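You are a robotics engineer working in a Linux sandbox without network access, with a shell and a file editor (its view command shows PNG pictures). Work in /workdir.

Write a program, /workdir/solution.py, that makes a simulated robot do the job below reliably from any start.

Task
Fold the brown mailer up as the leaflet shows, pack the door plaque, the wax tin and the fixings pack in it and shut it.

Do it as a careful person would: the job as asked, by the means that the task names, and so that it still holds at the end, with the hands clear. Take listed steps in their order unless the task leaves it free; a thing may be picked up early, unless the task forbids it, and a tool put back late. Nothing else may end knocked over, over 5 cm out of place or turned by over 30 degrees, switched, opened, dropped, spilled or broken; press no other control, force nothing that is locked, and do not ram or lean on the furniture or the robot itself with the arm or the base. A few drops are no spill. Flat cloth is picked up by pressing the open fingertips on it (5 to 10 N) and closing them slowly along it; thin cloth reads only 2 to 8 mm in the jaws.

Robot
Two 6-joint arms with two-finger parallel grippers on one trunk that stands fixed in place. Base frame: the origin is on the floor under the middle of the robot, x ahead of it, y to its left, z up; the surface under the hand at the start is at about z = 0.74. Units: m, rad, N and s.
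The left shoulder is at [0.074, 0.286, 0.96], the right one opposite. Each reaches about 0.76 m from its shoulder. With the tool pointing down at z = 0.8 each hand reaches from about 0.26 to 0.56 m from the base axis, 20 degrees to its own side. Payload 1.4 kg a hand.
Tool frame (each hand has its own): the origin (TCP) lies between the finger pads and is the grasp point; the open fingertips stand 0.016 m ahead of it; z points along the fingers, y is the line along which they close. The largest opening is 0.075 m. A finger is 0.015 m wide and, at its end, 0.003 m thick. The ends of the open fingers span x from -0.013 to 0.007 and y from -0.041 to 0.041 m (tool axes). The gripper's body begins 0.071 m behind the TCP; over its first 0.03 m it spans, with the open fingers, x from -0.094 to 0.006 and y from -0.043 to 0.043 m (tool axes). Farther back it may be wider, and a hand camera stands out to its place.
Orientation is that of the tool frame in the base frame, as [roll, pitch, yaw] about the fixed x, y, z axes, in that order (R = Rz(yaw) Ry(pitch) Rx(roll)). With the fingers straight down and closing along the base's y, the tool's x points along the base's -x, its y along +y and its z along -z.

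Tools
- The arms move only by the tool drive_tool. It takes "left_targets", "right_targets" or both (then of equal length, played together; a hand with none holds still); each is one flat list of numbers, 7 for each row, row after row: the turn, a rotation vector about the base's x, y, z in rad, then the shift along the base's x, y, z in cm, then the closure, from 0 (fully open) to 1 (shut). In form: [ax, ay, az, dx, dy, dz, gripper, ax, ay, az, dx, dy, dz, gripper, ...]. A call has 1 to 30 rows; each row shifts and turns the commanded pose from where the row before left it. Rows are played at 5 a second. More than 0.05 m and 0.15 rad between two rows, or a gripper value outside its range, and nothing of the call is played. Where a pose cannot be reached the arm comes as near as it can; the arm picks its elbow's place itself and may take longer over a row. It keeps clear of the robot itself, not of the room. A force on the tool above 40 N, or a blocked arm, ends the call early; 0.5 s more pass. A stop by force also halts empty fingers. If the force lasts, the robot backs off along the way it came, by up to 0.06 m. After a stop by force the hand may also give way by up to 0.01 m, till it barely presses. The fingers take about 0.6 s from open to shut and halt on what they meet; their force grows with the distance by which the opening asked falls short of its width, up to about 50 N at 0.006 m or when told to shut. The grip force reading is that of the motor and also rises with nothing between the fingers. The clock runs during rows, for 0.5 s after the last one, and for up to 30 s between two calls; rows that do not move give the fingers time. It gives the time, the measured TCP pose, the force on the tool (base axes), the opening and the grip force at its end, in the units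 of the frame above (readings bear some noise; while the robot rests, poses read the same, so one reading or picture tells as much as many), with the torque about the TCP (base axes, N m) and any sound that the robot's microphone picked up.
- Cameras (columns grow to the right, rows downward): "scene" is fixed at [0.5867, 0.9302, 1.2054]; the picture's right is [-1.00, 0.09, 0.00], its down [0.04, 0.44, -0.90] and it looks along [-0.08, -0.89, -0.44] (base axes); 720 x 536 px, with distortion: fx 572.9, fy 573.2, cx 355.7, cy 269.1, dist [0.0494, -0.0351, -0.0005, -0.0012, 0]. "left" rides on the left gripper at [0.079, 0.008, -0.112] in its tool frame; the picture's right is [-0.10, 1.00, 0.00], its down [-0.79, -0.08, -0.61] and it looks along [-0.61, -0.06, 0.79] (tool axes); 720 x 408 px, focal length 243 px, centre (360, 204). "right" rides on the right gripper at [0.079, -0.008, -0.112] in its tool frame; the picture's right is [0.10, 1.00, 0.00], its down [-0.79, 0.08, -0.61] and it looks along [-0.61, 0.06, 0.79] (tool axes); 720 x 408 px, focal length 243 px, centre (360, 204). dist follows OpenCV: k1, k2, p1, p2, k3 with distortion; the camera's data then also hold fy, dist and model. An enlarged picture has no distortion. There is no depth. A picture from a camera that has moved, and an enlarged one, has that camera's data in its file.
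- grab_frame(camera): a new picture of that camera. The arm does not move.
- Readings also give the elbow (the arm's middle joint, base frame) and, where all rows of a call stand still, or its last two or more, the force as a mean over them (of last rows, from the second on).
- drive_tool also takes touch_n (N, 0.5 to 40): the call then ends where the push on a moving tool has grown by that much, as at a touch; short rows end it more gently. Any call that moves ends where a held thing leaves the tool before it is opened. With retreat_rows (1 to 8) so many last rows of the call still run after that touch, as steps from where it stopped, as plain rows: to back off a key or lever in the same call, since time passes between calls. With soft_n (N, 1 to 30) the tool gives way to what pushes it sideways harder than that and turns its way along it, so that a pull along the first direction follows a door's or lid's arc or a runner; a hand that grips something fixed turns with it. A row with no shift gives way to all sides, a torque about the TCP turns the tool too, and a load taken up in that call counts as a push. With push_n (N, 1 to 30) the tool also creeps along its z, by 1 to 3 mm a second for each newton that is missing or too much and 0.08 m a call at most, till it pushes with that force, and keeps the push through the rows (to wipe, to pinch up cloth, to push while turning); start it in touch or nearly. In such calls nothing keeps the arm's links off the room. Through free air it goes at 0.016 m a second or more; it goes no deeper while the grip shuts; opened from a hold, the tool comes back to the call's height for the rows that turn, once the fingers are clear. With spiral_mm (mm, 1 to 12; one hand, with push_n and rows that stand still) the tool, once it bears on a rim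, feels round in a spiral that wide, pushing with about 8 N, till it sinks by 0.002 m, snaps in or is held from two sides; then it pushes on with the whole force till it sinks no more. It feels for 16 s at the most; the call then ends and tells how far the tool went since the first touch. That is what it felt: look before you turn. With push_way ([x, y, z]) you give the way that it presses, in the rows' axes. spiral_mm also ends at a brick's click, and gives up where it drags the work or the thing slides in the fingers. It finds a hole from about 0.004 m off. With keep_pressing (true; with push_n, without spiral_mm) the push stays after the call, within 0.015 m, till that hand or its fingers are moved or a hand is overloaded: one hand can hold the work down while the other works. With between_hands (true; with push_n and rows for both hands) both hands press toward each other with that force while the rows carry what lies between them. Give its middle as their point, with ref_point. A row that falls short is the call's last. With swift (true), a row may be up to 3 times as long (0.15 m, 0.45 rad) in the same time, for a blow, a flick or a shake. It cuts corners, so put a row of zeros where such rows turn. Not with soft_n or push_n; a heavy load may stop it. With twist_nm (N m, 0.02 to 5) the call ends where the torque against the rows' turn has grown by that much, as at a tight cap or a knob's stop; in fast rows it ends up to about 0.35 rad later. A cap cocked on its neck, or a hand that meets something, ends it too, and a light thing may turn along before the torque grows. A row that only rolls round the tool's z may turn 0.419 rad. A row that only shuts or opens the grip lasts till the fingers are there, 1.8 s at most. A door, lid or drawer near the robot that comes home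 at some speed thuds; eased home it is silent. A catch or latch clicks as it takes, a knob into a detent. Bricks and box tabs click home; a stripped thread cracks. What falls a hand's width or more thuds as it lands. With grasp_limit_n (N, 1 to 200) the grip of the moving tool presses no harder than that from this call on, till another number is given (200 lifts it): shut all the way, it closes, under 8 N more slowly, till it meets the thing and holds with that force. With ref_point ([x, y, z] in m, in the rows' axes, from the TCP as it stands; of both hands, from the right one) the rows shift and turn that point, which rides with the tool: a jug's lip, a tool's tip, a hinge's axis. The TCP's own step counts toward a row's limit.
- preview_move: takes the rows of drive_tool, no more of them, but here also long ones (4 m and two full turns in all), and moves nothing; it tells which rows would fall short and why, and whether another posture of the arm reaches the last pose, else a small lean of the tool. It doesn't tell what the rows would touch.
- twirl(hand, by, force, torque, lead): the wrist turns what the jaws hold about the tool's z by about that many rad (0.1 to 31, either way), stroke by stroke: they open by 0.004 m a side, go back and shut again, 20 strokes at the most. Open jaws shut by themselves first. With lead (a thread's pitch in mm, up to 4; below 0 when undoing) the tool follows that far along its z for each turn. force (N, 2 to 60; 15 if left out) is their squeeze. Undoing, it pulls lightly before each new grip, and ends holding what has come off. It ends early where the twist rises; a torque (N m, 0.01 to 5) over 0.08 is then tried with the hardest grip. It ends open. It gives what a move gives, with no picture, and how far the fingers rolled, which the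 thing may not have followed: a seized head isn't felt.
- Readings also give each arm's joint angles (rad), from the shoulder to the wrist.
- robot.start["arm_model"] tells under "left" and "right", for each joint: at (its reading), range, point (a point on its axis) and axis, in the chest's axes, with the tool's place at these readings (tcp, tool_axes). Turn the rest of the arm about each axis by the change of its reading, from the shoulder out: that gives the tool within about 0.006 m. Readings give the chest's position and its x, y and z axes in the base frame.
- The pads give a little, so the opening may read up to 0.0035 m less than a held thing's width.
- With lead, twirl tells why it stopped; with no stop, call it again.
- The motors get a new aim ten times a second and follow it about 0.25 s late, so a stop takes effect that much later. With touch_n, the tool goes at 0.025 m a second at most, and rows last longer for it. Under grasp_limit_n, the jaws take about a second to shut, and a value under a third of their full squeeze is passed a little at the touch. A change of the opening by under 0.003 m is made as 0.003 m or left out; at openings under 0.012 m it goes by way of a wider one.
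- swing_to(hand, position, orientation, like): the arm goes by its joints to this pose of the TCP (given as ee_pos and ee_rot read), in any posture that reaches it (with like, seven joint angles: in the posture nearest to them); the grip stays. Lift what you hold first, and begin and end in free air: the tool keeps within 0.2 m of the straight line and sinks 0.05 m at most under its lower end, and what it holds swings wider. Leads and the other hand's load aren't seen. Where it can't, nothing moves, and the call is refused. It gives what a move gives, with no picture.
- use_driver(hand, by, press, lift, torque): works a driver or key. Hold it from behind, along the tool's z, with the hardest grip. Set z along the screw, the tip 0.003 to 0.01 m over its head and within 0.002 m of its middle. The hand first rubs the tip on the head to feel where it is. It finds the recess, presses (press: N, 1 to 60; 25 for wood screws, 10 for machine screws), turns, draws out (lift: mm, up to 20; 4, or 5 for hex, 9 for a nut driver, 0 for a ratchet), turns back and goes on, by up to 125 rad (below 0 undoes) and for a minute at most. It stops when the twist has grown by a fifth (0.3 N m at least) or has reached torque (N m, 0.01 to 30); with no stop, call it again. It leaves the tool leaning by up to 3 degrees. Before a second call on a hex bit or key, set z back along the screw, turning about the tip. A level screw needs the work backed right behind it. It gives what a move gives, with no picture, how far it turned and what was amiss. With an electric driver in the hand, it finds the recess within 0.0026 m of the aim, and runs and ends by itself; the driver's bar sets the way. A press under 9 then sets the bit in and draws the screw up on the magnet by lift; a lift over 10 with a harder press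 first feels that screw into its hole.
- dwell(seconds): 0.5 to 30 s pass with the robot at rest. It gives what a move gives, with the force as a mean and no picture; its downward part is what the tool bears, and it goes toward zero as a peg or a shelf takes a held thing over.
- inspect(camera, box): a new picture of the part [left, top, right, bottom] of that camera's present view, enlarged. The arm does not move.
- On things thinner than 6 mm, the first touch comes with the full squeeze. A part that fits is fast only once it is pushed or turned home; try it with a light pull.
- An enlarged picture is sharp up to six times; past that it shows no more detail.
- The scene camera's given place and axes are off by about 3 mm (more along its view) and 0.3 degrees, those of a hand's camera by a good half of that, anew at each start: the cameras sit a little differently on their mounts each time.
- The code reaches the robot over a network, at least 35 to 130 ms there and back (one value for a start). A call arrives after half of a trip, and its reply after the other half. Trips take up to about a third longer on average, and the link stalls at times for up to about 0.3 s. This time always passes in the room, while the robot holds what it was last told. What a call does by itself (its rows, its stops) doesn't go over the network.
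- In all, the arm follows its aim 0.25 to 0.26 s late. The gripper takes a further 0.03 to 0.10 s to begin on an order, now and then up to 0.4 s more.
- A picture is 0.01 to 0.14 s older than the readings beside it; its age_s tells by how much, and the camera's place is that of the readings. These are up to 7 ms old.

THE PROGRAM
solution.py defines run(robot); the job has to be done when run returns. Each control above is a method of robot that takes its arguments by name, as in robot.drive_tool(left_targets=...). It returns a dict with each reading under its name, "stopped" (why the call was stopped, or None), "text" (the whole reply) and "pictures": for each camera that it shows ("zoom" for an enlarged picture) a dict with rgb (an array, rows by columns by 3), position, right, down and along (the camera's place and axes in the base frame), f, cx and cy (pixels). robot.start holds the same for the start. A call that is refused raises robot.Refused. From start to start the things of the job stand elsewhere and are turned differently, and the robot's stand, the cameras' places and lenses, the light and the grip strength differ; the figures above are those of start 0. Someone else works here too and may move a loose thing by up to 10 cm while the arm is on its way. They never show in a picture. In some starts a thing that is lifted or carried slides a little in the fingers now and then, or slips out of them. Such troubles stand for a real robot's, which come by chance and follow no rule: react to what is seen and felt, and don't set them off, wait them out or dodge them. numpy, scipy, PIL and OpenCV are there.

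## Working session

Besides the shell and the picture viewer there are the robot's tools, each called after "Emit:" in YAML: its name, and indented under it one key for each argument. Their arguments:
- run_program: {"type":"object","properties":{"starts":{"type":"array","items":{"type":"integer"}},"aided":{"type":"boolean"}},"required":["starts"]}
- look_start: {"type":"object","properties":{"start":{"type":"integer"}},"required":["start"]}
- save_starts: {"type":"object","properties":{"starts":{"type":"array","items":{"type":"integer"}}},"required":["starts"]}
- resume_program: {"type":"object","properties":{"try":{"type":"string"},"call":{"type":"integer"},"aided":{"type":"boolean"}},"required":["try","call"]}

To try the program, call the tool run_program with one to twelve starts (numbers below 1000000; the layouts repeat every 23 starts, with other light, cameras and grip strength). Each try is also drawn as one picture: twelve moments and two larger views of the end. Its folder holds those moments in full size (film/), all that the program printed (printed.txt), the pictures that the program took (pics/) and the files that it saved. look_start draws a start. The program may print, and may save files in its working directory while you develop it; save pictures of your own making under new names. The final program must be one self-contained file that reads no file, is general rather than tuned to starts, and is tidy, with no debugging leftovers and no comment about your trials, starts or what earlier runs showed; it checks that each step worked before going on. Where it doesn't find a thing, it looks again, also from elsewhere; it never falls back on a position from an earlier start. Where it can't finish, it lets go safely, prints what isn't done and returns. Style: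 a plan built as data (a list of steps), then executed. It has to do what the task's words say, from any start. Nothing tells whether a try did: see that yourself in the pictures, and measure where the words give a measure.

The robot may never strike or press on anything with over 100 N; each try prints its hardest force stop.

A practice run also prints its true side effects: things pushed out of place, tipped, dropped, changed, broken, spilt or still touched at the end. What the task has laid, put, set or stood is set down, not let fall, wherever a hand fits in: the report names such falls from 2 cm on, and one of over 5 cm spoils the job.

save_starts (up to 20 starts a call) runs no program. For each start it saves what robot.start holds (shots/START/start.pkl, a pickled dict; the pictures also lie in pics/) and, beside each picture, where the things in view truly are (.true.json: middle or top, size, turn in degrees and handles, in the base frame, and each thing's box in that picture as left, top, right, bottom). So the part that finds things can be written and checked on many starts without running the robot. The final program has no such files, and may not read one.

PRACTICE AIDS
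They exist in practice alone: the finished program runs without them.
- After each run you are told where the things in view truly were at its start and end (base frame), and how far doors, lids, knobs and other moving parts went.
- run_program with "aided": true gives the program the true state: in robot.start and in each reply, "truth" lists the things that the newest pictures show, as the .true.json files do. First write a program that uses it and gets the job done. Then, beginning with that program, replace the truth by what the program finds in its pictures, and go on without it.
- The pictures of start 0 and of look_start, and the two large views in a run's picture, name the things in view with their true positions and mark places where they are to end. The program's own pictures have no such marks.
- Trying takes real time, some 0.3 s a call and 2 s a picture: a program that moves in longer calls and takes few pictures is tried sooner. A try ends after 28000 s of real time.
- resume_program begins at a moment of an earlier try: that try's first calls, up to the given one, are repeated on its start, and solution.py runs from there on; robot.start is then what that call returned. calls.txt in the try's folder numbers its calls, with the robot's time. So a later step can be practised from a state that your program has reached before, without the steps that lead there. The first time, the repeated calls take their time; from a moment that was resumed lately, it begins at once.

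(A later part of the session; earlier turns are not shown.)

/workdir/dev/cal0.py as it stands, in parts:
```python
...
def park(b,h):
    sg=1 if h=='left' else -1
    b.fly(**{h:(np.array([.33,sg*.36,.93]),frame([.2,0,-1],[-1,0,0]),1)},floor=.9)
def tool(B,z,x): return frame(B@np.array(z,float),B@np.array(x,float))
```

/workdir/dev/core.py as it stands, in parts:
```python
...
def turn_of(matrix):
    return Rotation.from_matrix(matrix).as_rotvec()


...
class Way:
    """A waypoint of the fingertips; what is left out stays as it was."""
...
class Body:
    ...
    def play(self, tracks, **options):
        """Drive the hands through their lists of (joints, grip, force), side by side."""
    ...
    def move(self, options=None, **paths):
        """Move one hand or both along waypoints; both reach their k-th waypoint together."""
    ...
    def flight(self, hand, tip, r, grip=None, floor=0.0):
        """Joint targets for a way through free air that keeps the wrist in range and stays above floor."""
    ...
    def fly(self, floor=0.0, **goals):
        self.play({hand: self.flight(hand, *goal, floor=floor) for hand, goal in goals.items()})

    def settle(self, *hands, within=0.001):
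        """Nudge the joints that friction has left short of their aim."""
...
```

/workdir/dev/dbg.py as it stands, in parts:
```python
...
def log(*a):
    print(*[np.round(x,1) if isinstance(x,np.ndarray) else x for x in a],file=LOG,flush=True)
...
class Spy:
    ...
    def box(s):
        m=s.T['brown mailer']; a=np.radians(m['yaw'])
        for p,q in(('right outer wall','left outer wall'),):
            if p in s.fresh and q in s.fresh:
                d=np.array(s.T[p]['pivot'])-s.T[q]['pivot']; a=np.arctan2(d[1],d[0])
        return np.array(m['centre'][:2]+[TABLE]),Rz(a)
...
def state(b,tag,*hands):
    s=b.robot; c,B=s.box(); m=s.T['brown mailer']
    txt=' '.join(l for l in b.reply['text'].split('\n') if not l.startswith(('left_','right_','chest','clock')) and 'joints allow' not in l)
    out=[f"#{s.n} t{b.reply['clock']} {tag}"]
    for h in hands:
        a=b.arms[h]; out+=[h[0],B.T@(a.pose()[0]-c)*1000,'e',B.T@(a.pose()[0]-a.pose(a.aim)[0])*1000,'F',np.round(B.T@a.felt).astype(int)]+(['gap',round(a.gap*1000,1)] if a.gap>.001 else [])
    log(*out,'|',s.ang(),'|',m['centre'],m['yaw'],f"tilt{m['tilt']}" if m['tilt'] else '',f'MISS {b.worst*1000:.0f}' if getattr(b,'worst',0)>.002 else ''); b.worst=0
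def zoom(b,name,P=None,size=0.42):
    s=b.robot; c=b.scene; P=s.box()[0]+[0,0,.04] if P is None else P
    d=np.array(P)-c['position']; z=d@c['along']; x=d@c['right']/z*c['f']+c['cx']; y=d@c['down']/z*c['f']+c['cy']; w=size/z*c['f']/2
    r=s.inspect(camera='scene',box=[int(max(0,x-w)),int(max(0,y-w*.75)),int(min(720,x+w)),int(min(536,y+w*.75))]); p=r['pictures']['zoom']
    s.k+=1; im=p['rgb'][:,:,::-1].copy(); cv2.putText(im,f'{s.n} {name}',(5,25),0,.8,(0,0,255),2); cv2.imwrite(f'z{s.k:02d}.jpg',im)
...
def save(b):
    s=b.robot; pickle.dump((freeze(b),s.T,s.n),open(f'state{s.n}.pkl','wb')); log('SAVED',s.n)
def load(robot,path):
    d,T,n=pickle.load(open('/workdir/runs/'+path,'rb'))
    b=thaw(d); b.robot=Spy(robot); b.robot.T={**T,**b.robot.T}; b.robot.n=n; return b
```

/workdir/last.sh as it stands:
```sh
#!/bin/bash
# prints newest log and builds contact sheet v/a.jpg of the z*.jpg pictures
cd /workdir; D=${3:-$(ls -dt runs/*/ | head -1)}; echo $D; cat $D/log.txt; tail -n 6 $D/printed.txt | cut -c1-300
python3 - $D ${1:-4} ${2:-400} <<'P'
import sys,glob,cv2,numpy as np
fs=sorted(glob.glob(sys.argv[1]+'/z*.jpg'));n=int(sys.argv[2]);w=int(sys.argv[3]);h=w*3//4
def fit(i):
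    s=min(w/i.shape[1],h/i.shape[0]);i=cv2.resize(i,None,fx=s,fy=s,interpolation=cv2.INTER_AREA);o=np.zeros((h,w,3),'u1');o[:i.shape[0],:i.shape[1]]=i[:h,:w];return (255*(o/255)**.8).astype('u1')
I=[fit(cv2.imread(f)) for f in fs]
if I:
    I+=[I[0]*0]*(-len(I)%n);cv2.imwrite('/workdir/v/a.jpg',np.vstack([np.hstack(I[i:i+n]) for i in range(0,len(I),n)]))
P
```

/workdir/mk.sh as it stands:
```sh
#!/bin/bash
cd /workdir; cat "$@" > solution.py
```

```bash
cd /workdir && cat dev/vis1.py dev/cal0.py dev/e5.py dev/e4.py
```

```text
HALF=[(0,-128.5),(6,-130.3),(10,-134.5),(11,-139.5),(104.9,-139.5),(104.9,-137.5),(142,-135),(167.5,-122),(167.5,-74),(163,-69.5),(163,-68),(181.3,-68),(181.3,-64),(259.5,-61),(259.5,-47),(263,-45),(263,-26),(259.5,-24),(259.5,24),(263,26),(263,45),(259.5,47),(259.5,61),(181.3,64),(181.3,68),(163,68),(163,69.5),(167.5,74),(167.5,122),(142,135),(104.9,137.5),(104.9,140),(97,141),(110,144),(120,149),(131,158),(140,168),(151,181),(161.5,197),(161.5,240),(97,263),(97,269),(92.5,269),(92.5,316),(90,326),(83,333),(73,336),(0,336)]
OUTLINE=np.array(HALF+[(-u,v) for u,v in HALF[-2:0:-1]])/1000
def samples(poly,step=.005):
    P=[];N=[]
    for a,b in zip(poly,np.roll(poly,-1,0)):
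        L=np.linalg.norm(b-a)
        if L<.007: continue
        n=max(1,int((L-.004)/step)); d=(b-a)/L
        for k in range(n): P.append(a+d*(.002+(L-.004)*(k+.5)/n));N.append([d[1],-d[0]])
    return np.array(P),np.array(N)
def warm(rgb):
    f=cv2.GaussianBlur(rgb.astype('f4'),(0,0),.7); return (f[...,0]-f[...,2])/(f.sum(-1)+30),f.mean(-1)
def look(im,xy): return cv2.remap(im,xy[...,0].astype('f4'),xy[...,1].astype('f4'),cv2.INTER_LINEAR,borderMode=cv2.BORDER_CONSTANT,borderValue=np.nan)
P2,N2=samples(OUTLINE)
def project(P,c,C,pic):
    d=(P-c)@C; z=np.maximum(d[...,2],1e-3); x=d[...,0]/z;y=d[...,1]/z
    return np.stack([x*pic['f']+pic['cx']-.5,y*pic['f']+pic['cy']-.5],-1),d[...,2]
def calibrate(b,h,c0,B):
    arm=b.arms[h]; obs=[]
    N=np.c_[N2,0*N2[:,0]]@B.T;P0=np.c_[P2,0*N2[:,0]]@B.T+c0
    def res(e):
        r=[e/arm.PRIOR]
        for q,sag,c,C,Wt in obs:
            c1,C1=arm.camera(q,e,sag); r.append(Wt@np.r_[c1-c,turn_of(C1@C.T)])
        return np.concatenate(r)
    sg=1 if h=='left' else -1
    for u,v,z,pitch,side,roll in[(40,0,170,0,0,0),(60,0,110,.1,.2,-1.2),(80,60,100,.5,-.3,-.8),(0,60,90,.6,.3,.3),(60,-30,100,.3,-.2,1.3),(150,-20,80,0,.3,.5),(30,-40,70,.1,-.3,0)]:
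        t=c0+B@[-sg*u/1000,v/1000,z/1000]; rad=unit((t-arm.points[0])*[1,1,0])
        R=turn(np.cross(rad,UP)*pitch)@turn(rad*side)@Rz(roll)@frame(-UP,-rad)
        b.play({h:(lambda f:f+f[-1:]*2)(b.flight(h,t,R,1))})
        pic=b.robot.grab_frame(camera=h)['pictures'][h]; w,gray=warm(pic['rgb']); q=arm.q; sag=FLEX*arm.weight(q)
        c_,C_=arm.camera(q); x=np.zeros(6); pose=lambda x:(c_+x[:3],turn(x[3:])@C_)
        for rad in((50,40,30,20,12,6,3,3) if len(obs)<2 else (25,18,12,6,3,3)):
            c,C=pose(x);P=P0.copy();P[:,2]+=np.where(((c-P)*N).sum(1)>0,.0005,.003)
            a,z=project(P,c,C,pic);t=project(P+np.cross(N,UP)*.001,c,C,pic)[0]-a;t/=np.linalg.norm(t,axis=1)[:,None]+1e-9;n=t[:,::-1]*[1,-1]
            n*=np.sign(((project(P+N*.001,c,C,pic)[0]-a)*n).sum(1))[:,None]
            s=np.arange(-rad-2,rad+2.1,.5);xy=np.clip(a[:,None]+n[:,None]*s[:,None],-9,2000);v=look(w,xy);g=look(gray,xy)
            d=np.nan_to_num(v[:,:-8]-v[:,8:])*(np.nan_to_num(g[:,8:])>62);k=d.argmax(1);ok=(d.max(1)>.07)&(z>.03)
            d2=np.nan_to_num(v[:,2:-6]-v[:,6:-2]);k=np.where(abs(np.arange(d.shape[1])-k[:,None])<=3,d2,-1).argmax(1)
            tg=(a+n*s[4:-4][k][:,None])[ok]
            fit=least_squares(lambda x:np.r_[((project(P[ok],*pose(x),pic)[0]-tg)*n[ok]).sum(1),x/([.02]*3+[.1]*3)],x,loss='cauchy',f_scale=rad/4,x_scale=.01,max_nfev=15); x=fit.x
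        c,C=pose(x); tip,_,pts,ax=arm.pose(q); J=np.vstack([cross(ax,c-pts).T,ax.T])
        cov=np.linalg.inv(fit.jac.T@fit.jac)*4+J@J.T*.002**2+np.diag([.0004]*3+[.001]*3)**2
        obs.append((q,sag,c,C,np.linalg.cholesky(np.linalg.inv(cov)).T))
        before=arm.pose()[0]
        arm.error=least_squares(res,arm.error,loss='soft_l1',f_scale=2,x_scale=arm.PRIOR,max_nfev=15).x
        log(h,ok.sum(),(abs(fit.fun[:-6])<1.5).sum(),'change',(arm.pose()[0]-before)*1000)
    log(arm.error*1000,'\n',res(arm.error)[18:])
def park(b,h):
    sg=1 if h=='left' else -1
    b.fly(**{h:(np.array([.33,sg*.36,.93]),frame([.2,0,-1],[-1,0,0]),1)},floor=.9)
def tool(B,z,x): return frame(B@np.array(z,float),B@np.array(x,float))
def run(robot):
    b=load(robot,'011_start5/state39.pkl')
    for a in b.arms.values(): a.drift=a.lean.copy(); a.haste=2
    c,B=b.robot.box(); W=lambda *p: c+B@np.array(p)/1000
    L=b.arms['left']
    for name,z,x,g,off,u in[('closed0',[0,0,-1],[-1,0,0],1,3,-70),('closed8',[0,.14,-1],[-1,0,0],1,3,-80),('closed20',[0,.36,-1],[-1,0,0],1,3,-70),('heel0',[0,0,-1],[0,-1,0],1,8,-70),('heel20',[0,.36,-1],[0,-1,0],1,8,-70),('pad',[0,.14,-1],[-1,0,0],.4,22.5,-70),('closed0',[0,0,-1],[-1,0,0],1,3,-90)]:
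        log('---',name)
        Rl=tool(B,z,x); z0=0 if g==1 else 3
        v0=-139.5-off if g==1 else -139.5+off
        b.fly(left=(W(u,v0-4,12+z0),Rl,g),floor=.77); b.settle('left')
        b.move(left=[Way(W(u,v0-4,z0),step=.003),Way(force=[0,0,-.5])]); state(b,'down','left')
        L.haste=.15
        b.move(left=[Way(W(u,v0,z0),force=B@[0,1.5,0]),Way(force=B@[0,3,0]),Way(W(u,v0,z0+1.5),step=.0002)]); state(b,'in','left')
        b.move(left=[Way(W(u,v0,z0+5),step=.0004)]); state(b,'up5','left')
        L.haste=2
        b.move(left=[Way(W(u,v0+1.5,z0+15),step=.002)]); state(b,'up15','left')
        b.move(left=[Way(W(u,v0,z0+6),force=[0,0,0],step=.004),Way(W(u,v0-15,z0+8))]); state(b,'back','left')
def run(robot):
    b=Body(Spy(robot)); b.scene={k:v for k,v in robot.start['pictures']['scene'].items() if k!='rgb'}
    c,B=b.robot.box(); W=lambda *p: c+B@np.array(p)/1000
    park(b,'right'); calibrate(b,'left',c,B); park(b,'left'); calibrate(b,'right',c,B); save(b)
    Rr=tool(B,[-.4,.3,-1],[.5,-1,0])
    b.fly(right=(W(30,0,20),Rr,1),floor=.8); b.settle('right'); state(b,'above','right')
    b.move(right=[Way(W(30,0,2),step=.006),Way(),Way(force=[0,0,-5]),Way(force=[0,0,-10])]); state(b,'hold','right')
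    Rl=tool(B,[.3,0,-1],[0,-1,0])
    b.fly(left=(W(-280,0,20),Rl,1),floor=.8); b.settle('left'); state(b,'above','left'); save(b)
    b.move(left=[Way(W(-280,0,0),step=.006),Way(force=[0,0,-2])]); state(b,'down','left')
    b.move(left=[Way(W(-262,0,0),force=B@[0,0,-1],step=.004),Way(force=B@[3,0,-1])]); state(b,'in','left'); zoom(b,'in',W(-240,0,20),.25)
    b.move(left=[Way(W(-261,0,10),force=B@[3,0,0],step=.003)]); zoom(b,'up',W(-240,0,20),.25); state(b,'up','left')
    b.move(left=[Way(W(-258,0,25),force=B@[3,0,0],step=.003)]); zoom(b,'up',W(-240,0,20),.25); state(b,'up','left')
    b.move(left=[Way(W(-240,0,25),force=B@[0,0,0],step=.003)]); zoom(b,'in',W(-240,0,20),.25); state(b,'in','left')
```

```bash
cd /workdir && ls runs && cat runs/014*/log.txt | head -40; cat runs/013*/log.txt | head -40; ls runs/014*
```

```text
003_start8
004_start14
005_start14
006_start6
007_start15
007_start9
008_start6
009_start14
010_start14
011_start5
012_start5
013_start5
014_start5
--- closed0
#44 t73.8 down l [ -70.9 -147.3   -1.4] e [-0.4 -1.1 -1.4] F [0 0 0] |  | [0.444, 0.097, 0.741] -68.0  
#45 t76.4 in l [ -70.9 -139.2   -1.1] e [-0.4  3.1 -2.6] F [ 0 -2  1] |  | [0.444, 0.097, 0.741] -68.0  
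#46 t78.8 up5 l [ -71.8 -139.5   -1.6] e [-1.3  2.7 -6.6] F [-1 -2  1] |  | [0.444, 0.097, 0.741] -68.0  
#47 t80.6 up15 l [ -71.  -139.2   -1.4] e [ -0.5   1.6 -16.4] F [-1 -3  0] |  | [0.444, 0.097, 0.741] -68.0  
#48 t82.2 back l [ -70.4 -143.7   -1.7] e [ 0.2 13.6 -9.7] F [ 0  4 12] |  | [0.444, 0.097, 0.741] -68.0  
--- closed8
#53 t87.7 down l [ -81.  -142.1   -2.4] e [-0.5  4.1 -2.4] F [ 0 -3 27] |  | [0.444, 0.097, 0.741] -68.0  
#54 t90.2 in l [ -81.3 -140.4   -1.8] e [-0.8  1.9 -3.3] F [ 0 -6 17] |  | [0.444, 0.097, 0.741] -68.0  
#55 t92.6 up5 l [ -80.7 -140.6   -1.8] e [-0.2  1.7 -6.8] F [ 0 -5 12] |  | [0.444, 0.097, 0.741] -68.0  
#56 t94.4 up15 l [ -81.5 -139.9   -1.2] e [ -1.    0.8 -16.2] F [ 1 -4  6] |  | [0.444, 0.097, 0.741] -68.0  
#57 t96.0 back l [ -80.2 -144.2   -1.6] e [ 0.4 13.  -9.6] F [ 1  2 10] |  | [0.444, 0.097, 0.741] -68.0  
--- closed20
#62 t101.5 down l [ -67.9 -140.4   -2.4] e [ 2.6  5.9 -2.4] F [ 0 -6 21] |  | [0.444, 0.097, 0.741] -68.0  
#63 t104.1 in l [ -67.6 -138.7   -1.7] e [ 2.9  3.5 -3.2] F [ 0 -7 16] |  | [0.444, 0.097, 0.741] -68.0  
#64 t106.5 up5 l [ -67.1 -139.2   -1.2] e [ 3.4  3.  -6.2] F [ 0 -5 10] |  | [0.444, 0.097, 0.741] -68.0  
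#65 t108.2 up15 l [ -67.1 -139.1   -0.9] e [  3.4   1.6 -15.9] F [ 1 -3  3] |  | [0.444, 0.097, 0.741] -68.0  
#66 t109.8 back l [ -67.6 -144.    -1.4] e [ 3.  13.2 -9.4] F [2 4 4] |  | [0.444, 0.097, 0.741] -68.0  
--- heel0
#71 t117.3 down l [ -74.8 -154.9   -2.5] e [-4.3 -3.7 -2.5] F [-3  2 28] |  | [0.444, 0.097, 0.741] -68.0  
#72 t119.9 in l [ -74.3 -152.    -2.3] e [-3.8 -4.7 -3.8] F [-3 -2 20] |  | [0.444, 0.097, 0.741] -68.0  
#73 t122.3 up5 l [ -74.2 -152.3   -1.6] e [-3.7 -5.1 -6.6] F [-1 -1 12] |  | [0.444, 0.097, 0.741] -68.0  
#74 t124.1 up15 l [ -73.9 -152.1   -1.6] e [ -4.   -6.1 -16.6] F [ 1 -2  4] |  | [0.444, 0.097, 0.741] -68.0  
#75 t125.7 back l [ -72.9 -156.4   -1.3] e [-3.   6.2 -9.3] F [-2  4 14] |  | [0.444, 0.097, 0.741] -68.0  
--- heel20
   !#76 left hand out of reach, approached as far as the arm can: row 3 (row 3: the arm would meet the robot's body; short by 0.002 m and 0.087 rad) ['left hand out of reach, approached as far as the arm can'] None
#35 t62.0 hold r [76.2  2.2  2.4] e [1.6 5.  1.5] F [ 1  4 10] |  | [0.443, 0.097, 0.741] -68.0  MISS 54
#40 t68.7 down l [ -63.9 -146.2    0.7] e [-3.8 -1.4  0.7] F [-1 -2  8] |  | [0.443, 0.097, 0.741] -68.0  
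#41 t69.7 in l [ -63.5 -144.1    1.2] e [-3.4 -3.3  1.2] F [-3 -8  9] |  | [0.443, 0.097, 0.741] -68.0  
#42 t71.1 up3 l [ -58.8 -135.2    6.2] e [-0.4  7.9  2.4] F [-1  0 -1] |  | [0.444, 0.098, 0.741] -68.0  
#43 t73.1 up8 l [ -55.2 -133.1   11.8] e [3.2 9.4 1.7] F [ 0  0 -1] |  | [0.444, 0.098, 0.741] -68.0  
#44 t74.3 up15 l [ -53.9 -131.3   22.5] e [4.5 9.4 3.6] F [1 0 0] |  | [0.444, 0.098, 0.741] -68.0  
#45 t75.6 up25 l [ -55.6 -126.6   34.4] e [2.8 9.8 3.6] F [ 0 -1 -2] |  | [0.444, 0.098, 0.741] -68.0  
#46 t77.0 up35 l [ -55.9 -120.    46.2] e [ 2.5 10.   4.4] F [ 0  0 -1] |  | [0.444, 0.098, 0.741] -68.0  
#47 t78.4 up45 l [ -56.8 -112.5   54.7] e [1.7 9.3 3.1] F [ 1  0 -1] |  | [0.444, 0.098, 0.741] -68.0  
#49 t79.9 drop l [ -60.5 -117.7   38.1] e [-2.   4.1  1.5] F [-1  0  1] |  | [0.444, 0.098, 0.741] -68.0  
#51 t81.5 free l [ -62.2 -149.9   20.1] e [-3.8  0.7 -2. ] F [0 0 0] |  | [0.444, 0.098, 0.741] -68.0  
#52 t84.1 later l [ -61.7 -150.    20.1] e [-3.4  0.7 -1.9] F [0 1 1] |  | [0.444, 0.098, 0.741] -68.0  
#54 t88.1 push l [-58.5 -73.   37.6] e [ 0.2 -2.3 -2.4] F [ 1  1 -2] |  | [0.444, 0.098, 0.741] -68.0  
#55 t89.0 - l [-58.7 -73.1  37.5] e [ 0.  -2.4 -2.5] F [ 0  0 -1] |  | [0.444, 0.098, 0.741] -68.0  
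#57 t91.8 free l [ -59.4 -150.9   21.4] e [-1.  -0.2 -0.6] F [ 1  1 -1] |  | [0.444, 0.098, 0.741] -68.0  
#58 t94.4 later l [ -59.1 -150.3   22.1] e [-0.7  0.4  0.1] F [ 1  0 -1] |  | [0.444, 0.098, 0.741] -68.0  
#60 t99.3 push l [-57.5 -47.3  33.6] e [ 1.4 -1.6 -1.3] F [-1 -2  1] |  | [0.444, 0.098, 0.741] -68.0  
#61 t100.9 - l [-59.5 -71.2  38.1] e [-0.8 -0.6 -1.9] F [ 0  1 -1] |  | [0.444, 0.098, 0.741] -68.0  
#63 t103.7 free l [ -59.9 -151.    21. ] e [-1.6 -0.4 -1. ] F [1 1 0] |  | [0.444, 0.098, 0.741] -68.0  
#64 t106.4 later l [ -59.6 -150.6   21.2] e [-1.3  0.1 -0.8] F [ 1  1 -1] |  | [0.444, 0.098, 0.741] -68.0  
#66 t112.0 push l [-57.4 -24.9  24. ] e [ 1.7 -4.2 -1. ] F [-2 -1  1] |  | [0.444, 0.098, 0.741] -68.0  
#67 t114.5 - l [-59.4 -72.2  38.1] e [-0.7 -1.5 -1.9] F [ 1  1 -1] |  | [0.444, 0.098, 0.741] -68.0  
#69 t117.2 free l [ -59.2 -151.4   20.7] e [-0.9 -0.8 -1.3] F [2 1 0] |  | [0.444, 0.098, 0.741] -68.0  
#70 t119.9 later l [ -58.9 -151.1   20.8] e [-0.5 -0.5 -1.2] F [1 1 0] |  | [0.444, 0.098, 0.741] -68.0  
SAVED 70
calls.txt
film
film.png
log.txt
printed.txt
solution.py
```

View /workdir/start0/pics/000_scene.png

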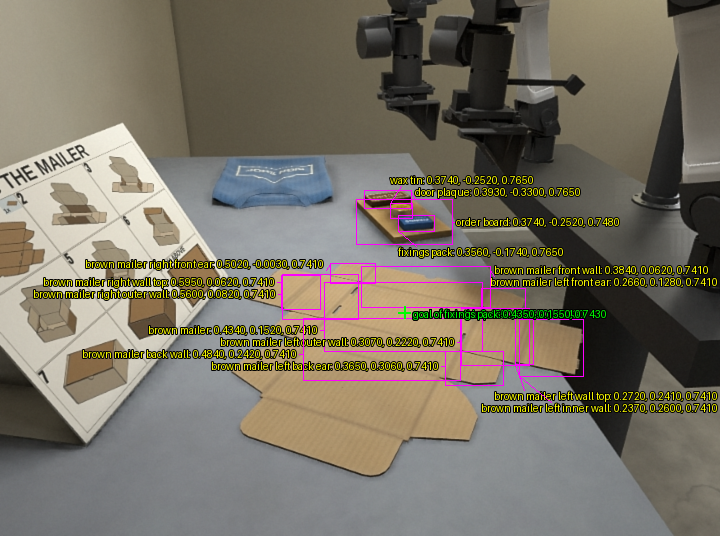

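```bash
cd /workdir && sed -n '28,50p' runs/014*/calls.txt | cut -c1-260; echo; sed -n '28,50p' runs/011*/calls.txt | cut -c1-200; cat runs/011*/log.txt | tail -22; tail -5 runs/014*/printed.txt
```

```text
28 50.7 s grab_frame
29 53.3 s drive_tool
30 53.3 s grab_frame
31 56.1 s drive_tool
32 56.9 s drive_tool
33 57.6 s drive_tool
34 58.4 s drive_tool
35 60.2 s drive_tool
36 62.4 s drive_tool
37 63.1 s drive_tool
38 63.9 s drive_tool
39 64.7 s drive_tool
40 69.9 s drive_tool
41 70.7 s drive_tool
42 71.4 s drive_tool
43 72.2 s drive_tool
44 73.8 s drive_tool
45 76.4 s drive_tool
46 78.8 s drive_tool
47 80.6 s drive_tool
48 82.2 s drive_tool
49 83.8 s drive_tool
50 84.5 s drive_tool

28 50.7 s grab_frame
29 53.3 s drive_tool
30 53.3 s grab_frame
31 56.1 s drive_tool
32 56.9 s drive_tool
33 57.6 s drive_tool
34 58.4 s drive_tool
35 60.2 s drive_tool
36 62.4 s drive_tool
37 63.1 s drive_tool
38 63.9 s drive_tool
39 64.7 s drive_tool
40 66.3 s drive_tool
41 68.0 s drive_tool
42 68.1 s inspect
43 69.6 s drive_tool
44 69.6 s inspect
45 71.5 s drive_tool
46 71.5 s inspect
47 73.3 s drive_tool
48 73.3 s inspect
 [ 0.1 -0.3 -0.  -0.9  0.6  0.7  0.1  0.1  0.6  0.2 -0.4 -0.7  0.2  1.1  0.5 -0.  -0.1  0.3 -0.4 -0.5 -0.3  0.8 -0.2  0.1 -0.2  0.4 -0.7 -0.4 -0.6  1.8  0.2 -0.2  0.1  1.1 -0.1 -1.   0.1 -1.   0.1
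 -0.6  0.9 -0.7]
right 191 189 change [-0.6  1.1  4.5]
right 162 162 change [ 0.3 -0.6  0.2]
right 165 162 change [ 0.3 -0.7 -0.2]
right 183 181 change [ 1.6 -1.1 -0.1]
right 163 163 change [-0.4  0.3 -2.1]
right 207 207 change [-0.   0.1 -0.1]
right 182 182 change [-0.1  0.2 -0.4]
[ -7.1  -4.4  -2.3 -10.7 -22.2   7.4  -3.3  -1.    0.3  -5.2  -2.   -4.4  -0.2   0.3  -1.5  -1.4   3.2  -0.1] 
 [-0.  -0.5 -0.6 -0.1  0.2  0.4  0.4 -0.2 -0.3  0.5  0.4 -0.7 -0.2  0.3  0.5 -0.9 -0.2  0.2  0.   2.  -0.6  0.4  0.2  0.9 -0.3 -0.3  1.1  0.4 -0.2  0.9 -0.2 -0.  -0.3  0.1 -0.  -0.6  0.3 -0.9  0.4
  0.2 -0.1 -0.6]
SAVED 30
#34 t58.4 above r [29.9  0.1 21.9] e [-0.1  0.2  1.9] F [0 0 1] |  | [0.444, 0.097, 0.741] -68.0  MISS 39
#35 t60.2 hold r [31.9 -4.5  2.7] e [ 1.9 -4.4  0.6] F [ 1 -2 14] |  | [0.444, 0.097, 0.741] -68.0  
#39 t64.7 above l [-279.9    0.6   20.2] e [ 0.1 -0.3  0.2] F [-1  0  1] |  | [0.444, 0.097, 0.741] -68.0  
SAVED 39
#40 t66.3 down l [-280.5   -0.1    0.4] e [-0.5 -1.   0.4] F [0 2 5] |  | [0.444, 0.097, 0.741] -68.0  
#41 t68.0 in l [-276.7   -0.3    0.6] e [-14.7  -1.2   0.6] F [-10   0   9] |  | [0.444, 0.097, 0.741] -68.0  
#44 t69.6 up l [-249.9    0.4   12.9] e [11.1 -0.4  2.9] F [ 0  1 -1] |  | [0.444, 0.097, 0.741] -68.0  
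#46 t71.5 up l [-246.    -0.2   27. ] e [12. -1.  2.] F [ 0 -1 -1] |  | [0.444, 0.097, 0.741] -68.0  
#48 t73.3 in l [-237.7    3.2   25.4] e [2.3 2.5 0.4] F [-1 -1 -1] |  | [0.444, 0.097, 0.741] -68.0  
    self.play({hand: self.flight(hand, *goal, floor=floor) for hand, goal in goals.items()})
    ~~~~~~~~~^^^^^^^^^^^^^^^^^^^^^^^^^^^^^^^^^^^^^^^^^^^^^^^^^^^^^^^^^^^^^^^^^^^^^^^^^^^^^^^
  File "solution.py", line 211, in play
    raise Trouble("a pose was out of reach")
<run_path>.Trouble: a pose was out of reach
```

```bash
cd /workdir && cat > dev/e6.py <<'E'
def run(robot):
    b=load(robot,'011_start5/state39.pkl')
    for a in b.arms.values(): a.drift=a.lean.copy(); a.haste=2
    c,B=b.robot.box(); W=lambda *p: c+B@np.array(p)/1000
    L=b.arms['left']
    def st(t):
        state(b,t,'left'); log('     cmd-read',(L.command[0]-L.read_p)*1000,turn_of(L.command[1]@L.read_r.T)*1000,'q-aim',(L.q-L.aim)*1000,'lean',L.lean,'q',np.round(L.q,2).tolist())
    log(robot.start['text'])
    st('start')
    Rl=tool(B,[0,0,-1],[-1,0,0]); u=-70; v0=-142.5; z0=0
    tr=b.flight('left',W(u,v0-4,12),Rl,1,floor=.77)
    for k in range(0,len(tr),5):
        b.play({'left':tr[k:k+5]}); st('fly')
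    log(b.reply['text'])
    b.settle('left'); st('settled')
    b.move(left=[Way(W(u,v0-4,z0),step=.003),Way(force=[0,0,-.5])]); st('down'); zoom(b,'down',W(u,v0,20),.3)
    b.move(left=[Way(W(u,v0-4,15),step=.003,force=[0,0,0])]); st('up')
    log(b.reply['text'])
E
./mk.sh dev/core.py dev/dbg.py dev/vis1.py dev/cal0.py dev/e6.py
```

```text
(no output)
```

Emit:
resume_program:
  try: "011_start5"
  call: 39
  aided: true

```text
start 5: the program ran to its end; ended at 75 s after 7 calls; force stops 0; side effects: mailer is still touched; picture: runs/015_start5/film.png
truly, at the start (base frame, m): brown mailer middle [0.444, 0.097, 0.741], turned -68.0 degrees; door plaque middle [0.565, -0.219, 0.765], turned 102.0 degrees; brown mailer inside top [0.448, 0.099, 0.743], turned -68.0 degrees; wax tin middle [0.486, -0.232, 0.765], turned 99.0 degrees; fixings pack middle [0.407, -0.244, 0.765], turned 94.0 degrees; brown mailer front wall middle [0.349, 0.059, 0.741], turned to 0.0 degrees (shut 90.0, open 0.0); brown mailer right front ear middle [0.401, -0.066, 0.741], turned to -0.0 degrees (shut 90.0, open 0.0); order board middle [0.486, -0.232, 0.748], turned 99.0 degrees; brown mailer left front ear middle [0.299, 0.184, 0.741], turned to -0.0 degrees (shut 90.0, open 0.0); brown mailer right inner wall middle [0.529, -0.11, 0.741], turned to 0.0 degrees (shut 90.0, open 0.0); brown mailer right wall top middle [0.514, -0.074, 0.741], turned to 0.0 degrees (shut 90.0, open 0.0); brown mailer right outer wall middle [0.499, -0.037, 0.741], turned to 0.0 degrees (shut 90.0, open 0.0); brown mailer left outer wall middle [0.39, 0.232, 0.741], turned to 0.0 degrees (shut 90.0, open 0.0); brown mailer left wall top middle [0.375, 0.269, 0.741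], turned to 0.0 degrees (shut 90.0, open 0.0); brown mailer left inner wall middle [0.36, 0.305, 0.741], turned to 0.0 degrees (shut 90.0, open 0.0); brown mailer back wall middle [0.54, 0.136, 0.741], turned to -0.0 degrees (shut 90.0, open 0.0)
truly, at the end (base frame, m): brown mailer middle [0.444, 0.097, 0.741], turned -68.0 degrees; door plaque middle [0.565, -0.219, 0.765], turned 102.0 degrees; brown mailer inside top [0.448, 0.099, 0.743], turned -68.0 degrees; fixings pack middle [0.407, -0.244, 0.765], turned 94.0 degrees; brown mailer left front ear middle [0.299, 0.184, 0.742], turned to 0.0 degrees (shut 90.0, open 0.0); brown mailer front wall middle [0.349, 0.059, 0.741], turned to 0.0 degrees (shut 90.0, open 0.0); brown mailer right outer wall middle [0.499, -0.037, 0.741], turned to 0.0 degrees (shut 90.0, open 0.0); brown mailer back wall middle [0.54, 0.136, 0.741], turned to -0.0 degrees (shut 90.0, open 0.0); brown mailer right front ear middle [0.401, -0.066, 0.741], turned to 0.0 degrees (shut 90.0, open 0.0); brown mailer right back ear middle [0.589, 0.011, 0.741], turned to 0.0 degrees (shut 90.0, open 0.0); brown mailer right wall top middle [0.514, -0.074, 0.741], turned to -0.0 degrees (shut 90.0, open 0.0); brown mailer left outer wall middle [0.39, 0.232, 0.741], turned to 0.0 degrees (shut 90.0, open 0.0); brown mailer left wall top middle [0.375, 0.269, 0.741], turned to -0.0 degrees (shut 90.0, open 0.0); brown mailer right inner wall middle [0.529, -0.11, 0.741], turned to -0.0 degrees (shut 90.0, open 0.0); brown mailer left back ear middle [0.488, 0.261, 0.741], turned to 0.0 degrees (shut 90.0, open 0.0); brown mailer left inner wall middle [0.36, 0.305, 0.741], turned to -0.0 degrees (shut 90.0, open 0.0)
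truly, parts that move: brown mailer front wall turns from 90 (shut) to 0 (open) degrees: 0 at the start, 0 to 0 on the way, 0 at the end; brown mailer right front ear turns from 90 (shut) to 0 (open) degrees: -0 at the start, -0 to -0 on the way, 0 at the end; brown mailer left front ear turns from 90 (shut) to 0 (open) degrees: -0 at the start, -0 to -0 on the way, 0 at the end; brown mailer right inner wall turns from 90 (shut) to 0 (open) degrees: 0 at the start, 0 to 0 on the way, -0 at the end; brown mailer right wall top turns from 90 (shut) to 0 (open) degrees: 0 at the start, 0 to 0 on the way, -0 at the end; brown mailer right outer wall turns from 90 (shut) to 0 (open) degrees: 0 at the start, 0 to 0 on the way, 0 at the end; brown mailer left outer wall turns from 90 (shut) to 0 (open) degrees: 0 at the start, 0 to 0 on the way, 0 at the end; brown mailer left wall top turns from 90 (shut) to 0 (open) degrees: 0 at the start, 0 to 0 on the way, -0 at the end
```

```bash
cd /workdir && ./last.sh
```

```text
runs/015_start5/
clock: 64.7
left_ee_pos: [0.3333, 0.3566, 0.7753]
left_ee_rot: [-2.829, -0.03, -2.787]
left_force: [0.4, -0.8, -0.4]
left_torque: [0.03, -0.01, 0.01]
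left_finger_gap: 0.0
left_grasp_force: 38.4
left_joint angles: [-0.382, 0.527, 0.0, 2.089, 0.564, 1.26, -0.03]
left_elbow: [0.202, 0.357, 1.188]
right_ee_pos: [0.45, 0.0616, 0.7578]
right_ee_rot: [2.906, 0.387, -2.372]
right_force: [-1.9, -1.5, 14.7]
right_torque: [-0.02, 0.01, -0.01]
right_finger_gap: 0.0
right_grasp_force: 33.0
right_joint angles: [0.672, 1.077, 0.0, 1.107, 0.595, 1.299, -0.094]
right_elbow: [0.2582, -0.1431, 1.0849]
left joints allow a turn about the tool's z of: [2.094, -2.094]
chest position: [-0.0001, 0.0001, 0.96]
chest axes: [[1.0, 0.0, 0.0002], [0.0, 1.0, 0.0001], [-0.0002, -0.0001, 1.0]]
#39 t64.7 start l [-279.9   -0.3   20.2] e [ 0.1 -0.3  0.2] F [-1  0  1] |  | [0.444, 0.097, 0.741] -68.0  
     cmd-read [-3.2 -3.7 -4.7] [-15.2   8.3   5.1] q-aim [-2.2 -2.4  4.1 -3.3 -2.9  5.9] lean [-1.  1.  1. -1. -1.  1.] q [-0.38, 0.53, 2.09, 0.56, 1.26, -0.03]
#40 t67.1 fly l [-196.5  -58.5   29.2] e [-0.3 -0.6 -0.8] F [ 0  1 -1] |  | [0.444, 0.097, 0.741] -68.0  
     cmd-read [2.9 1.8 2.8] [ 14.  -26.  -17.8] q-aim [-1.9  0.8  3.4 -3.7 -2.9 -0.2] lean [ 1. -1.  1. -1.  1. -1.] q [0.07, 0.42, 2.17, 0.59, 1.38, -0.22]
#41 t69.7 fly l [ -91.6 -131.4   30. ] e [-0.1  0.2  0. ] F [-2 -1  1] |  | [0.444, 0.097, 0.741] -68.0  
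     cmd-read [-0.2  2.7 -2.6] [ 21.7   3.5 -20.3] q-aim [-1.8  3.6 -5.1  6.  -1.6  0.4] lean [ 1.  1. -1.  1.  1. -1.] q [0.65, 0.48, 2.06, 0.64, 1.52, -0.41]
#42 t71.1 fly l [ -74.7 -145.7   10.8] e [-4.2  0.5 -1.1] F [ 0 -1  0] |  | [0.444, 0.097, 0.741] -68.0  
     cmd-read [-1.3  0.9 -5.9] [ 13.2   1.3 -11.7] q-aim [-2.5 -0.5  9.7 -1.6  6.6 -6.2] lean [ 1.   1.   1.  -1.   1.  -0.8] q [0.76, 0.55, 2.05, 0.59, 1.56, -0.48]
clock: 71.1
left_ee_pos: [0.2813, 0.1163, 0.7686]
left_ee_rot: [-3.11, -0.03, 1.911]
left_force: [-0.6, -0.5, 0.1]
left_torque: [0.01, 0.03, 0.01]
left_finger_gap: 0.0
left_grasp_force: 38.6
left_joint angles: [0.756, 0.548, 0.0, 2.047, 0.588, 1.557, -0.475]
left_elbow: [0.175, 0.1919, 1.185]
right_ee_pos: [0.4498, 0.0618, 0.7578]
right_ee_rot: [2.902, 0.388, -2.372]
right_force: [-0.6, -2.1, 14.5]
right_torque: [0.02, 0.05, 0.05]
right_finger_gap: 0.0
right_grasp_force: 32.7
right_joint angles: [0.67, 1.077, 0.0, 1.107, 0.595, 1.295, -0.094]
right_elbow: [0.2582, -0.1431, 1.0849]
left joints allow a turn about the tool's z of: [1.571, -0.175]
chest position: [-0.0001, 0.0001, 0.96]
chest axes: [[1.0, 0.0, 0.0002], [0.0, 1.0, 0.0001], [-0.0002, -0.0001, 1.0]]
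#43 t71.8 settled l [ -70.2 -145.8   11.7] e [ 0.3  0.5 -0.3] F [-1  0  0] |  | [0.444, 0.097, 0.741] -68.0  
     cmd-read [-0.9 -5.7 -3.9] [-9.6  7.8  5.6] q-aim [-2.5 -0.5  1.7 -4.6 -2.4 -0.2] lean [ 1.  1. -1. -1. -1.  1.] q [0.76, 0.55, 2.04, 0.58, 1.55, -0.47]
#44 t73.4 down l [ -72.1 -147.3   -1.3] e [-1.6 -1.  -1.3] F [0 1 0] |  | [0.444, 0.097, 0.741] -68.0  
     cmd-read [-5.5  0.3 -6.4] [ 5.8 17.9  2.2] q-aim [-2.8 -0.8  8.6 -7.2 -5.4  4.5] lean [ 1.  1.  1. -1. -1.  1.] q [0.76, 0.58, 2.05, 0.54, 1.54, -0.46]
#46 t75.1 up l [ -73.3 -148.    13.1] e [-2.8 -1.7 -1.9] F [ 1  0 -1] |  | [0.444, 0.097, 0.741] -68.0  
     cmd-read [ 2.9 -7.2  8.5] [-22.9 -13.3   1.7] q-aim [-2.4  4.7  4.1  1.9 -5.4  4.9] lean [ 0.9 -1.  -1.   1.  -1.   0.9] q [0.76, 0.55, 2.04, 0.6, 1.54, -0.46]
clock: 75.1
left_ee_pos: [0.2804, 0.1133, 0.7713]
left_ee_rot: [-3.098, -0.025, 1.921]
left_force: [0.5, -0.5, -1.4]
left_torque: [0.02, -0.03, 0.0]
left_finger_gap: 0.0
left_grasp_force: 38.7
left_joint angles: [0.756, 0.545, 0.0, 2.039, 0.602, 1.545, -0.464]
left_elbow: [0.174, 0.1927, 1.186]
right_ee_pos: [0.4497, 0.0619, 0.7578]
right_ee_rot: [2.901, 0.388, -2.374]
right_force: [-0.7, -1.7, 15.1]
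right_torque: [0.02, 0.04, 0.0]
right_finger_gap: 0.0
right_grasp_force: 33.0
right_joint angles: [0.67, 1.079, 0.0, 1.107, 0.595, 1.293, -0.094]
right_elbow: [0.2582, -0.1431, 1.0849]
left joints allow a turn about the tool's z of: [1.571, 0.0]
chest position: [-0.0001, 0.0001, 0.96]
chest axes: [[1.0, 0.0, 0.0002], [0.0, 1.0, 0.0001], [-0.0002, -0.0001, 1.0]]
```

```bash
cd /workdir
cat > dev/e6.py <<'E'
def run(robot):
    b=load(robot,'011_start5/state30.pkl')
    for a in b.arms.values(): a.drift=a.lean.copy(); a.haste=2
    c,B=b.robot.box(); W=lambda *p: c+B@np.array(p)/1000
    L,R=b.arms['left'],b.arms['right']
    park(b,'right')
    Rl=tool(B,[.25,0,-1],[-1,-.3,0])
    b.fly(left=(W(-50,20,20),Rl,1),floor=.8); b.settle('left')
    b.move(left=[Way(W(-50,20,2),step=.006),Way(),Way(force=[0,0,-6]),Way(force=[0,0,-14])]); state(b,'hold','left')
    Rr=tool(B,[-.15,.27,-1],[1,0,0]); u=55; H=-66.4; r=73.1+3
    b.fly(right=(W(u,H-r-5,12),Rr,1),floor=.8); b.settle('right'); state(b,'above','right'); save(b)
    b.move(right=[Way(W(u,H-r-5,0),step=.003),Way(force=[0,0,-.5])]); state(b,'down','right')
    N=4
    b.move(right=[Way(W(u,H-r,0),force=B@[0,1.5,0]),Way(force=B@[0,N,0]),Way()]); state(b,'in','right'); zoom(b,'in',W(u,-120,30),.3)
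    def P(a,r=r): a=np.radians(a); return W(u,H-(r-3)*np.cos(a)-3,(r-3)*np.sin(a))
    def F(a,n): a=np.radians(a); return B@[0,n*np.cos(a),-n*np.sin(a)*.5]
    R.haste=.3
    b.move(right=[Way(P(2),force=F(2,N),step=.0005)]); state(b,'2','right')
    b.move(right=[Way(P(6),force=F(6,N),step=.001)]); state(b,'6','right')
    R.haste=2
    for a in (15,30,45):
        b.move(right=[Way(P(a-7),force=F(a,N),step=.003),Way(P(a),force=F(a,N),step=.003)]); state(b,str(a),'right')
    zoom(b,'45',W(u,-120,30),.3)
    b.move(right=[Way(force=[0,0,0]),Way(W(u,-165,45))]); state(b,'free','right'); zoom(b,'free',W(u,-120,30),.3); save(b)
E
./mk.sh dev/core.py dev/dbg.py dev/vis1.py dev/cal0.py dev/e6.py
```

```text
(no output)
```

Emit:
resume_program:
  try: "011_start5"
  call: 30
  aided: true

```text
start 5: the program ran to its end; ended at 86 s after 21 calls; force stops 0; side effects: mailer is still touched; picture: runs/016_start5/film.png
truly, at the start (base frame, m): brown mailer middle [0.444, 0.097, 0.741], turned -68.0 degrees; door plaque middle [0.565, -0.219, 0.765], turned 102.0 degrees; brown mailer inside top [0.448, 0.099, 0.743], turned -68.0 degrees; wax tin middle [0.486, -0.232, 0.765], turned 99.0 degrees; fixings pack middle [0.407, -0.244, 0.765], turned 94.0 degrees; brown mailer front wall middle [0.349, 0.059, 0.741], turned to 0.0 degrees (shut 90.0, open 0.0); brown mailer right front ear middle [0.401, -0.066, 0.741], turned to -0.0 degrees (shut 90.0, open 0.0); order board middle [0.486, -0.232, 0.748], turned 99.0 degrees; brown mailer left front ear middle [0.299, 0.184, 0.741], turned to -0.0 degrees (shut 90.0, open 0.0); brown mailer right inner wall middle [0.529, -0.11, 0.741], turned to 0.0 degrees (shut 90.0, open 0.0);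 brown mailer right wall top middle [0.514, -0.074, 0.741], turned to 0.0 degrees (shut 90.0, open 0.0); brown mailer right outer wall middle [0.499, -0.037, 0.741], turned to 0.0 degrees (shut 90.0, open 0.0); brown mailer left outer wall middle [0.39, 0.232, 0.741], turned to 0.0 degrees (shut 90.0, open 0.0); brown mailer left wall top middle [0.375, 0.269, 0.741], turned to 0.0 degrees (shut 90.0, open 0.0); brown mailer left inner wall middle [0.36, 0.305, 0.741], turned to 0.0 degrees (shut 90.0, open 0.0); brown mailer back wall middle [0.54, 0.136, 0.741], turned to -0.0 degrees (shut 90.0, open 0.0)
truly, at the end (base frame, m): brown mailer middle [0.445, 0.097, 0.741], turned -68.0 degrees; door plaque middle [0.565, -0.219, 0.765], turned 102.0 degrees; brown mailer inside top [0.449, 0.099, 0.743], turned -68.0 degrees; wax tin middle [0.486, -0.232, 0.765], turned 99.0 degrees; fixings pack middle [0.407, -0.244, 0.765], turned 94.0 degrees; brown mailer left outer wall middle [0.39, 0.231, 0.742], turned to 0.0 degrees (shut 90.0, open 0.0); brown mailer back wall middle [0.54, 0.137, 0.741], turned to 0.0 degrees (shut 90.0, open 0.0); brown mailer front wall middle [0.35, 0.058, 0.742], turned to 1.0 degrees (shut 90.0, open 0.0); brown mailer right front ear middle [0.402, -0.066, 0.742], turned to 0.0 degrees (shut 90.0, open 0.0); brown mailer left back ear middle [0.487, 0.261, 0.742], turned to 0.0 degrees (shut 90.0, open 0.0); brown mailer left wall top middle [0.374, 0.268, 0.742], turned to -0.0 degrees (shut 90.0, open 0.0); brown mailer left front ear middle [0.299, 0.184, 0.742], turned to 0.0 degrees (shut 90.0, open 0.0); brown mailer left inner wall middle [0.359, 0.305, 0.742], turned to -0.0 degrees (shut 90.0, open 0.0); brown mailer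 lid middle [0.634, 0.175, 0.741], turned to -0.0 degrees (shut 90.0, open 0.0); brown mailer right outer wall middle [0.5, -0.037, 0.741], turned to -0.0 degrees (shut 90.0, open 0.0); brown mailer left lid wing middle [0.587, 0.291, 0.742], turned to 0.0 degrees (shut 90.0, open 0.0)
truly, parts that move: brown mailer front wall turns from 90 (shut) to 0 (open) degrees: 0 at the start, 0 to 1.6 on the way, 1 at the end; brown mailer right front ear turns from 90 (shut) to 0 (open) degrees: -0 at the start, -0 to -0 on the way, 0 at the end; brown mailer left front ear turns from 90 (shut) to 0 (open) degrees: -0 at the start, -0 to -0 on the way, 0 at the end; brown mailer right inner wall turns from 90 (shut) to 0 (open) degrees: 0 at the start, 0 to 0 on the way, 0 at the end; brown mailer right wall top turns from 90 (shut) to 0 (open) degrees: 0 at the start, 0 to 0 on the way, -0 at the end; brown mailer right outer wall turns from 90 (shut) to 0 (open) degrees: 0 at the start, 0 to 0 on the way, -0 at the end; brown mailer left outer wall turns from 90 (shut) to 0 (open) degrees: 0 at the start, 0 to 0 on the way, 0 at the end; brown mailer left wall top turns from 90 (shut) to 0 (open) degrees: 0 at the start, 0 to 0 on the way, -0 at the end
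```

```bash
cd /workdir && ./last.sh 3 500
```

```text
runs/016_start5/
#36 t64.7 hold l [-52.   17.4   2.4] e [-2.  -2.7  0.4] F [-1  1 20] |  | [0.444, 0.097, 0.741] -68.0  MISS 39
#40 t72.7 above r [  52.2 -145.9   13.5] e [-2.3  1.8  1.5] F [ 0  0 -1] |  | [0.444, 0.097, 0.741] -68.0  
SAVED 40
#41 t74.3 down r [  53.2 -148.9    0.9] e [-1.3 -1.2  0.9] F [ 0 -2  8] |  | [0.444, 0.097, 0.741] -68.0  
#42 t75.5 in r [  53.1 -140.     1.8] e [-1.1  3.6  1.8] F [ 1 -5  2] |  | [0.445, 0.097, 0.741] -68.0  
#44 t77.3 2 r [  52.6 -139.     3. ] e [-1.6  4.5  0.4] F [ 1 -3 -1] |  | [0.445, 0.097, 0.741] -68.0  
#45 t79.1 6 r [  52.  -138.7    5.3] e [-2.1  4.5 -2.4] F [ 0 -3 -2] | fw=2 | [0.445, 0.097, 0.741] -68.0  
#46 t80.5 15 r [  45.6 -118.7   27. ] e [-8.5 22.5  8.1] F [ 0  0 -2] | fw=1 | [0.445, 0.097, 0.741] -68.0  
#47 t82.5 30 r [  48.  -112.7   42.2] e [-6.1 21.1  5.7] F [0 0 0] | fw=1 | [0.445, 0.097, 0.741] -68.0  
#48 t84.5 45 r [  50.8 -107.1   53. ] e [-3.4 15.2  1.4] F [ 0 -1  0] | fw=1 | [0.445, 0.097, 0.741] -68.0  
#50 t86.1 free r [  56.6 -166.7   42.4] e [ 2.6 -0.6 -2.6] F [ 0  1 -1] | fw=1 | [0.445, 0.097, 0.741] -68.0  
SAVED 51
```

View /workdir/v/a.jpg

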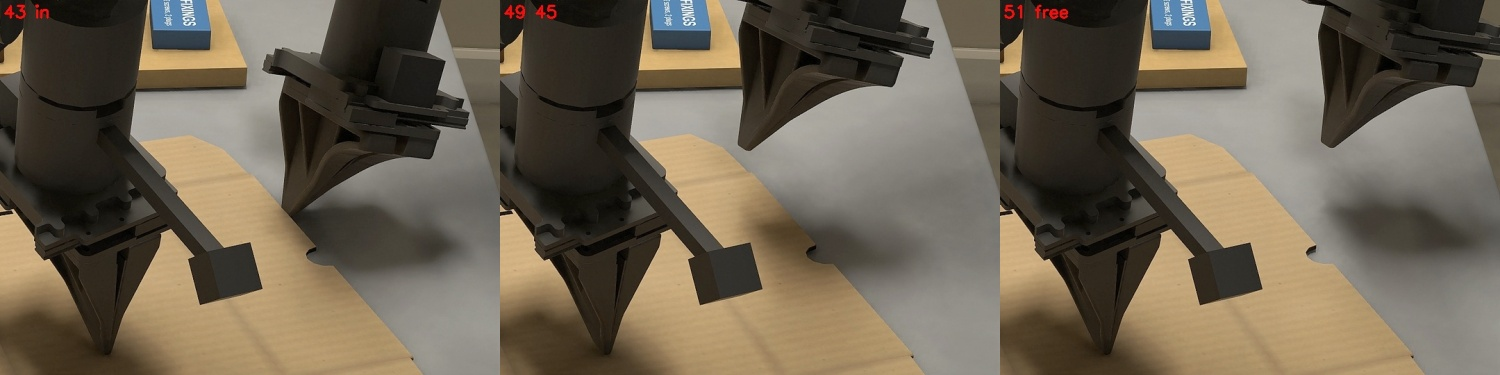

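```bash
cd /workdir && cat > dev/e6.py <<'E'
def run(robot):
    b=load(robot,'016_start5/state40.pkl')
    c,B=b.robot.box(); W=lambda *p: c+B@np.array(p)/1000
    L,R=b.arms['left'],b.arms['right']
    for name,z,x,g,off,N in[('closed0',[-.0,0,-1],[1,0,0],1,3,8),('pad',[-.0,.08,-1],[1,0,0],0,-37.5,8),('closed8',[0,.14,-1],[1,0,0],1,3,8),('pad4',[-.0,.08,-1],[1,0,0],0,-37.5,4)]:
        log('---',name)
        Rr=tool(B,z,x); u=55; z0=0 if g==1 else 3; v0=-139.5-off
        b.fly(right=(W(u,v0-4,12+z0),Rr,g),floor=.76); b.settle('right')
        b.move(right=[Way(W(u,v0-4,z0),step=.003),Way(force=[0,0,-.5])]); state(b,'down','right')
        b.move(right=[Way(W(u,v0,z0),force=B@[0,N/3,-.5]),Way(force=B@[0,N*2/3,-1]),Way(force=B@[0,N,-1])],left=[Way(force=B@[0,-N*k/3,-14]) for k in(1,2,3)]); state(b,'in','right')
        b.move(right=[Way(W(u,v0,z0+6),force=B@[0,N,0],step=.003)]); state(b,'up6','right')
        b.move(right=[Way(W(u,v0+1,z0+12),step=.003)]); state(b,'up12','right'); zoom(b,name,W(u,-120,30),.25)
        b.move(right=[Way(force=[0,0,0]),Way(W(u,v0-8,z0+12))],left=[Way(force=B@[0,0,-14])]); state(b,'back','right')
        if b.robot.T['front wall']['now']>1.5:
            Rr=tool(B,[0,0,-1],[1,0,0]); b.fly(right=(W(u,-132,25),Rr,1),floor=.775); b.move(right=[Way(W(u,-132,2),step=.005),Way(force=[0,0,-3]),Way(W(u,-132,25),force=[0,0,0])]); state(b,'flat','right')
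E
./mk.sh dev/core.py dev/dbg.py dev/vis1.py dev/cal0.py dev/e6.py
```

```text
(no output)
```

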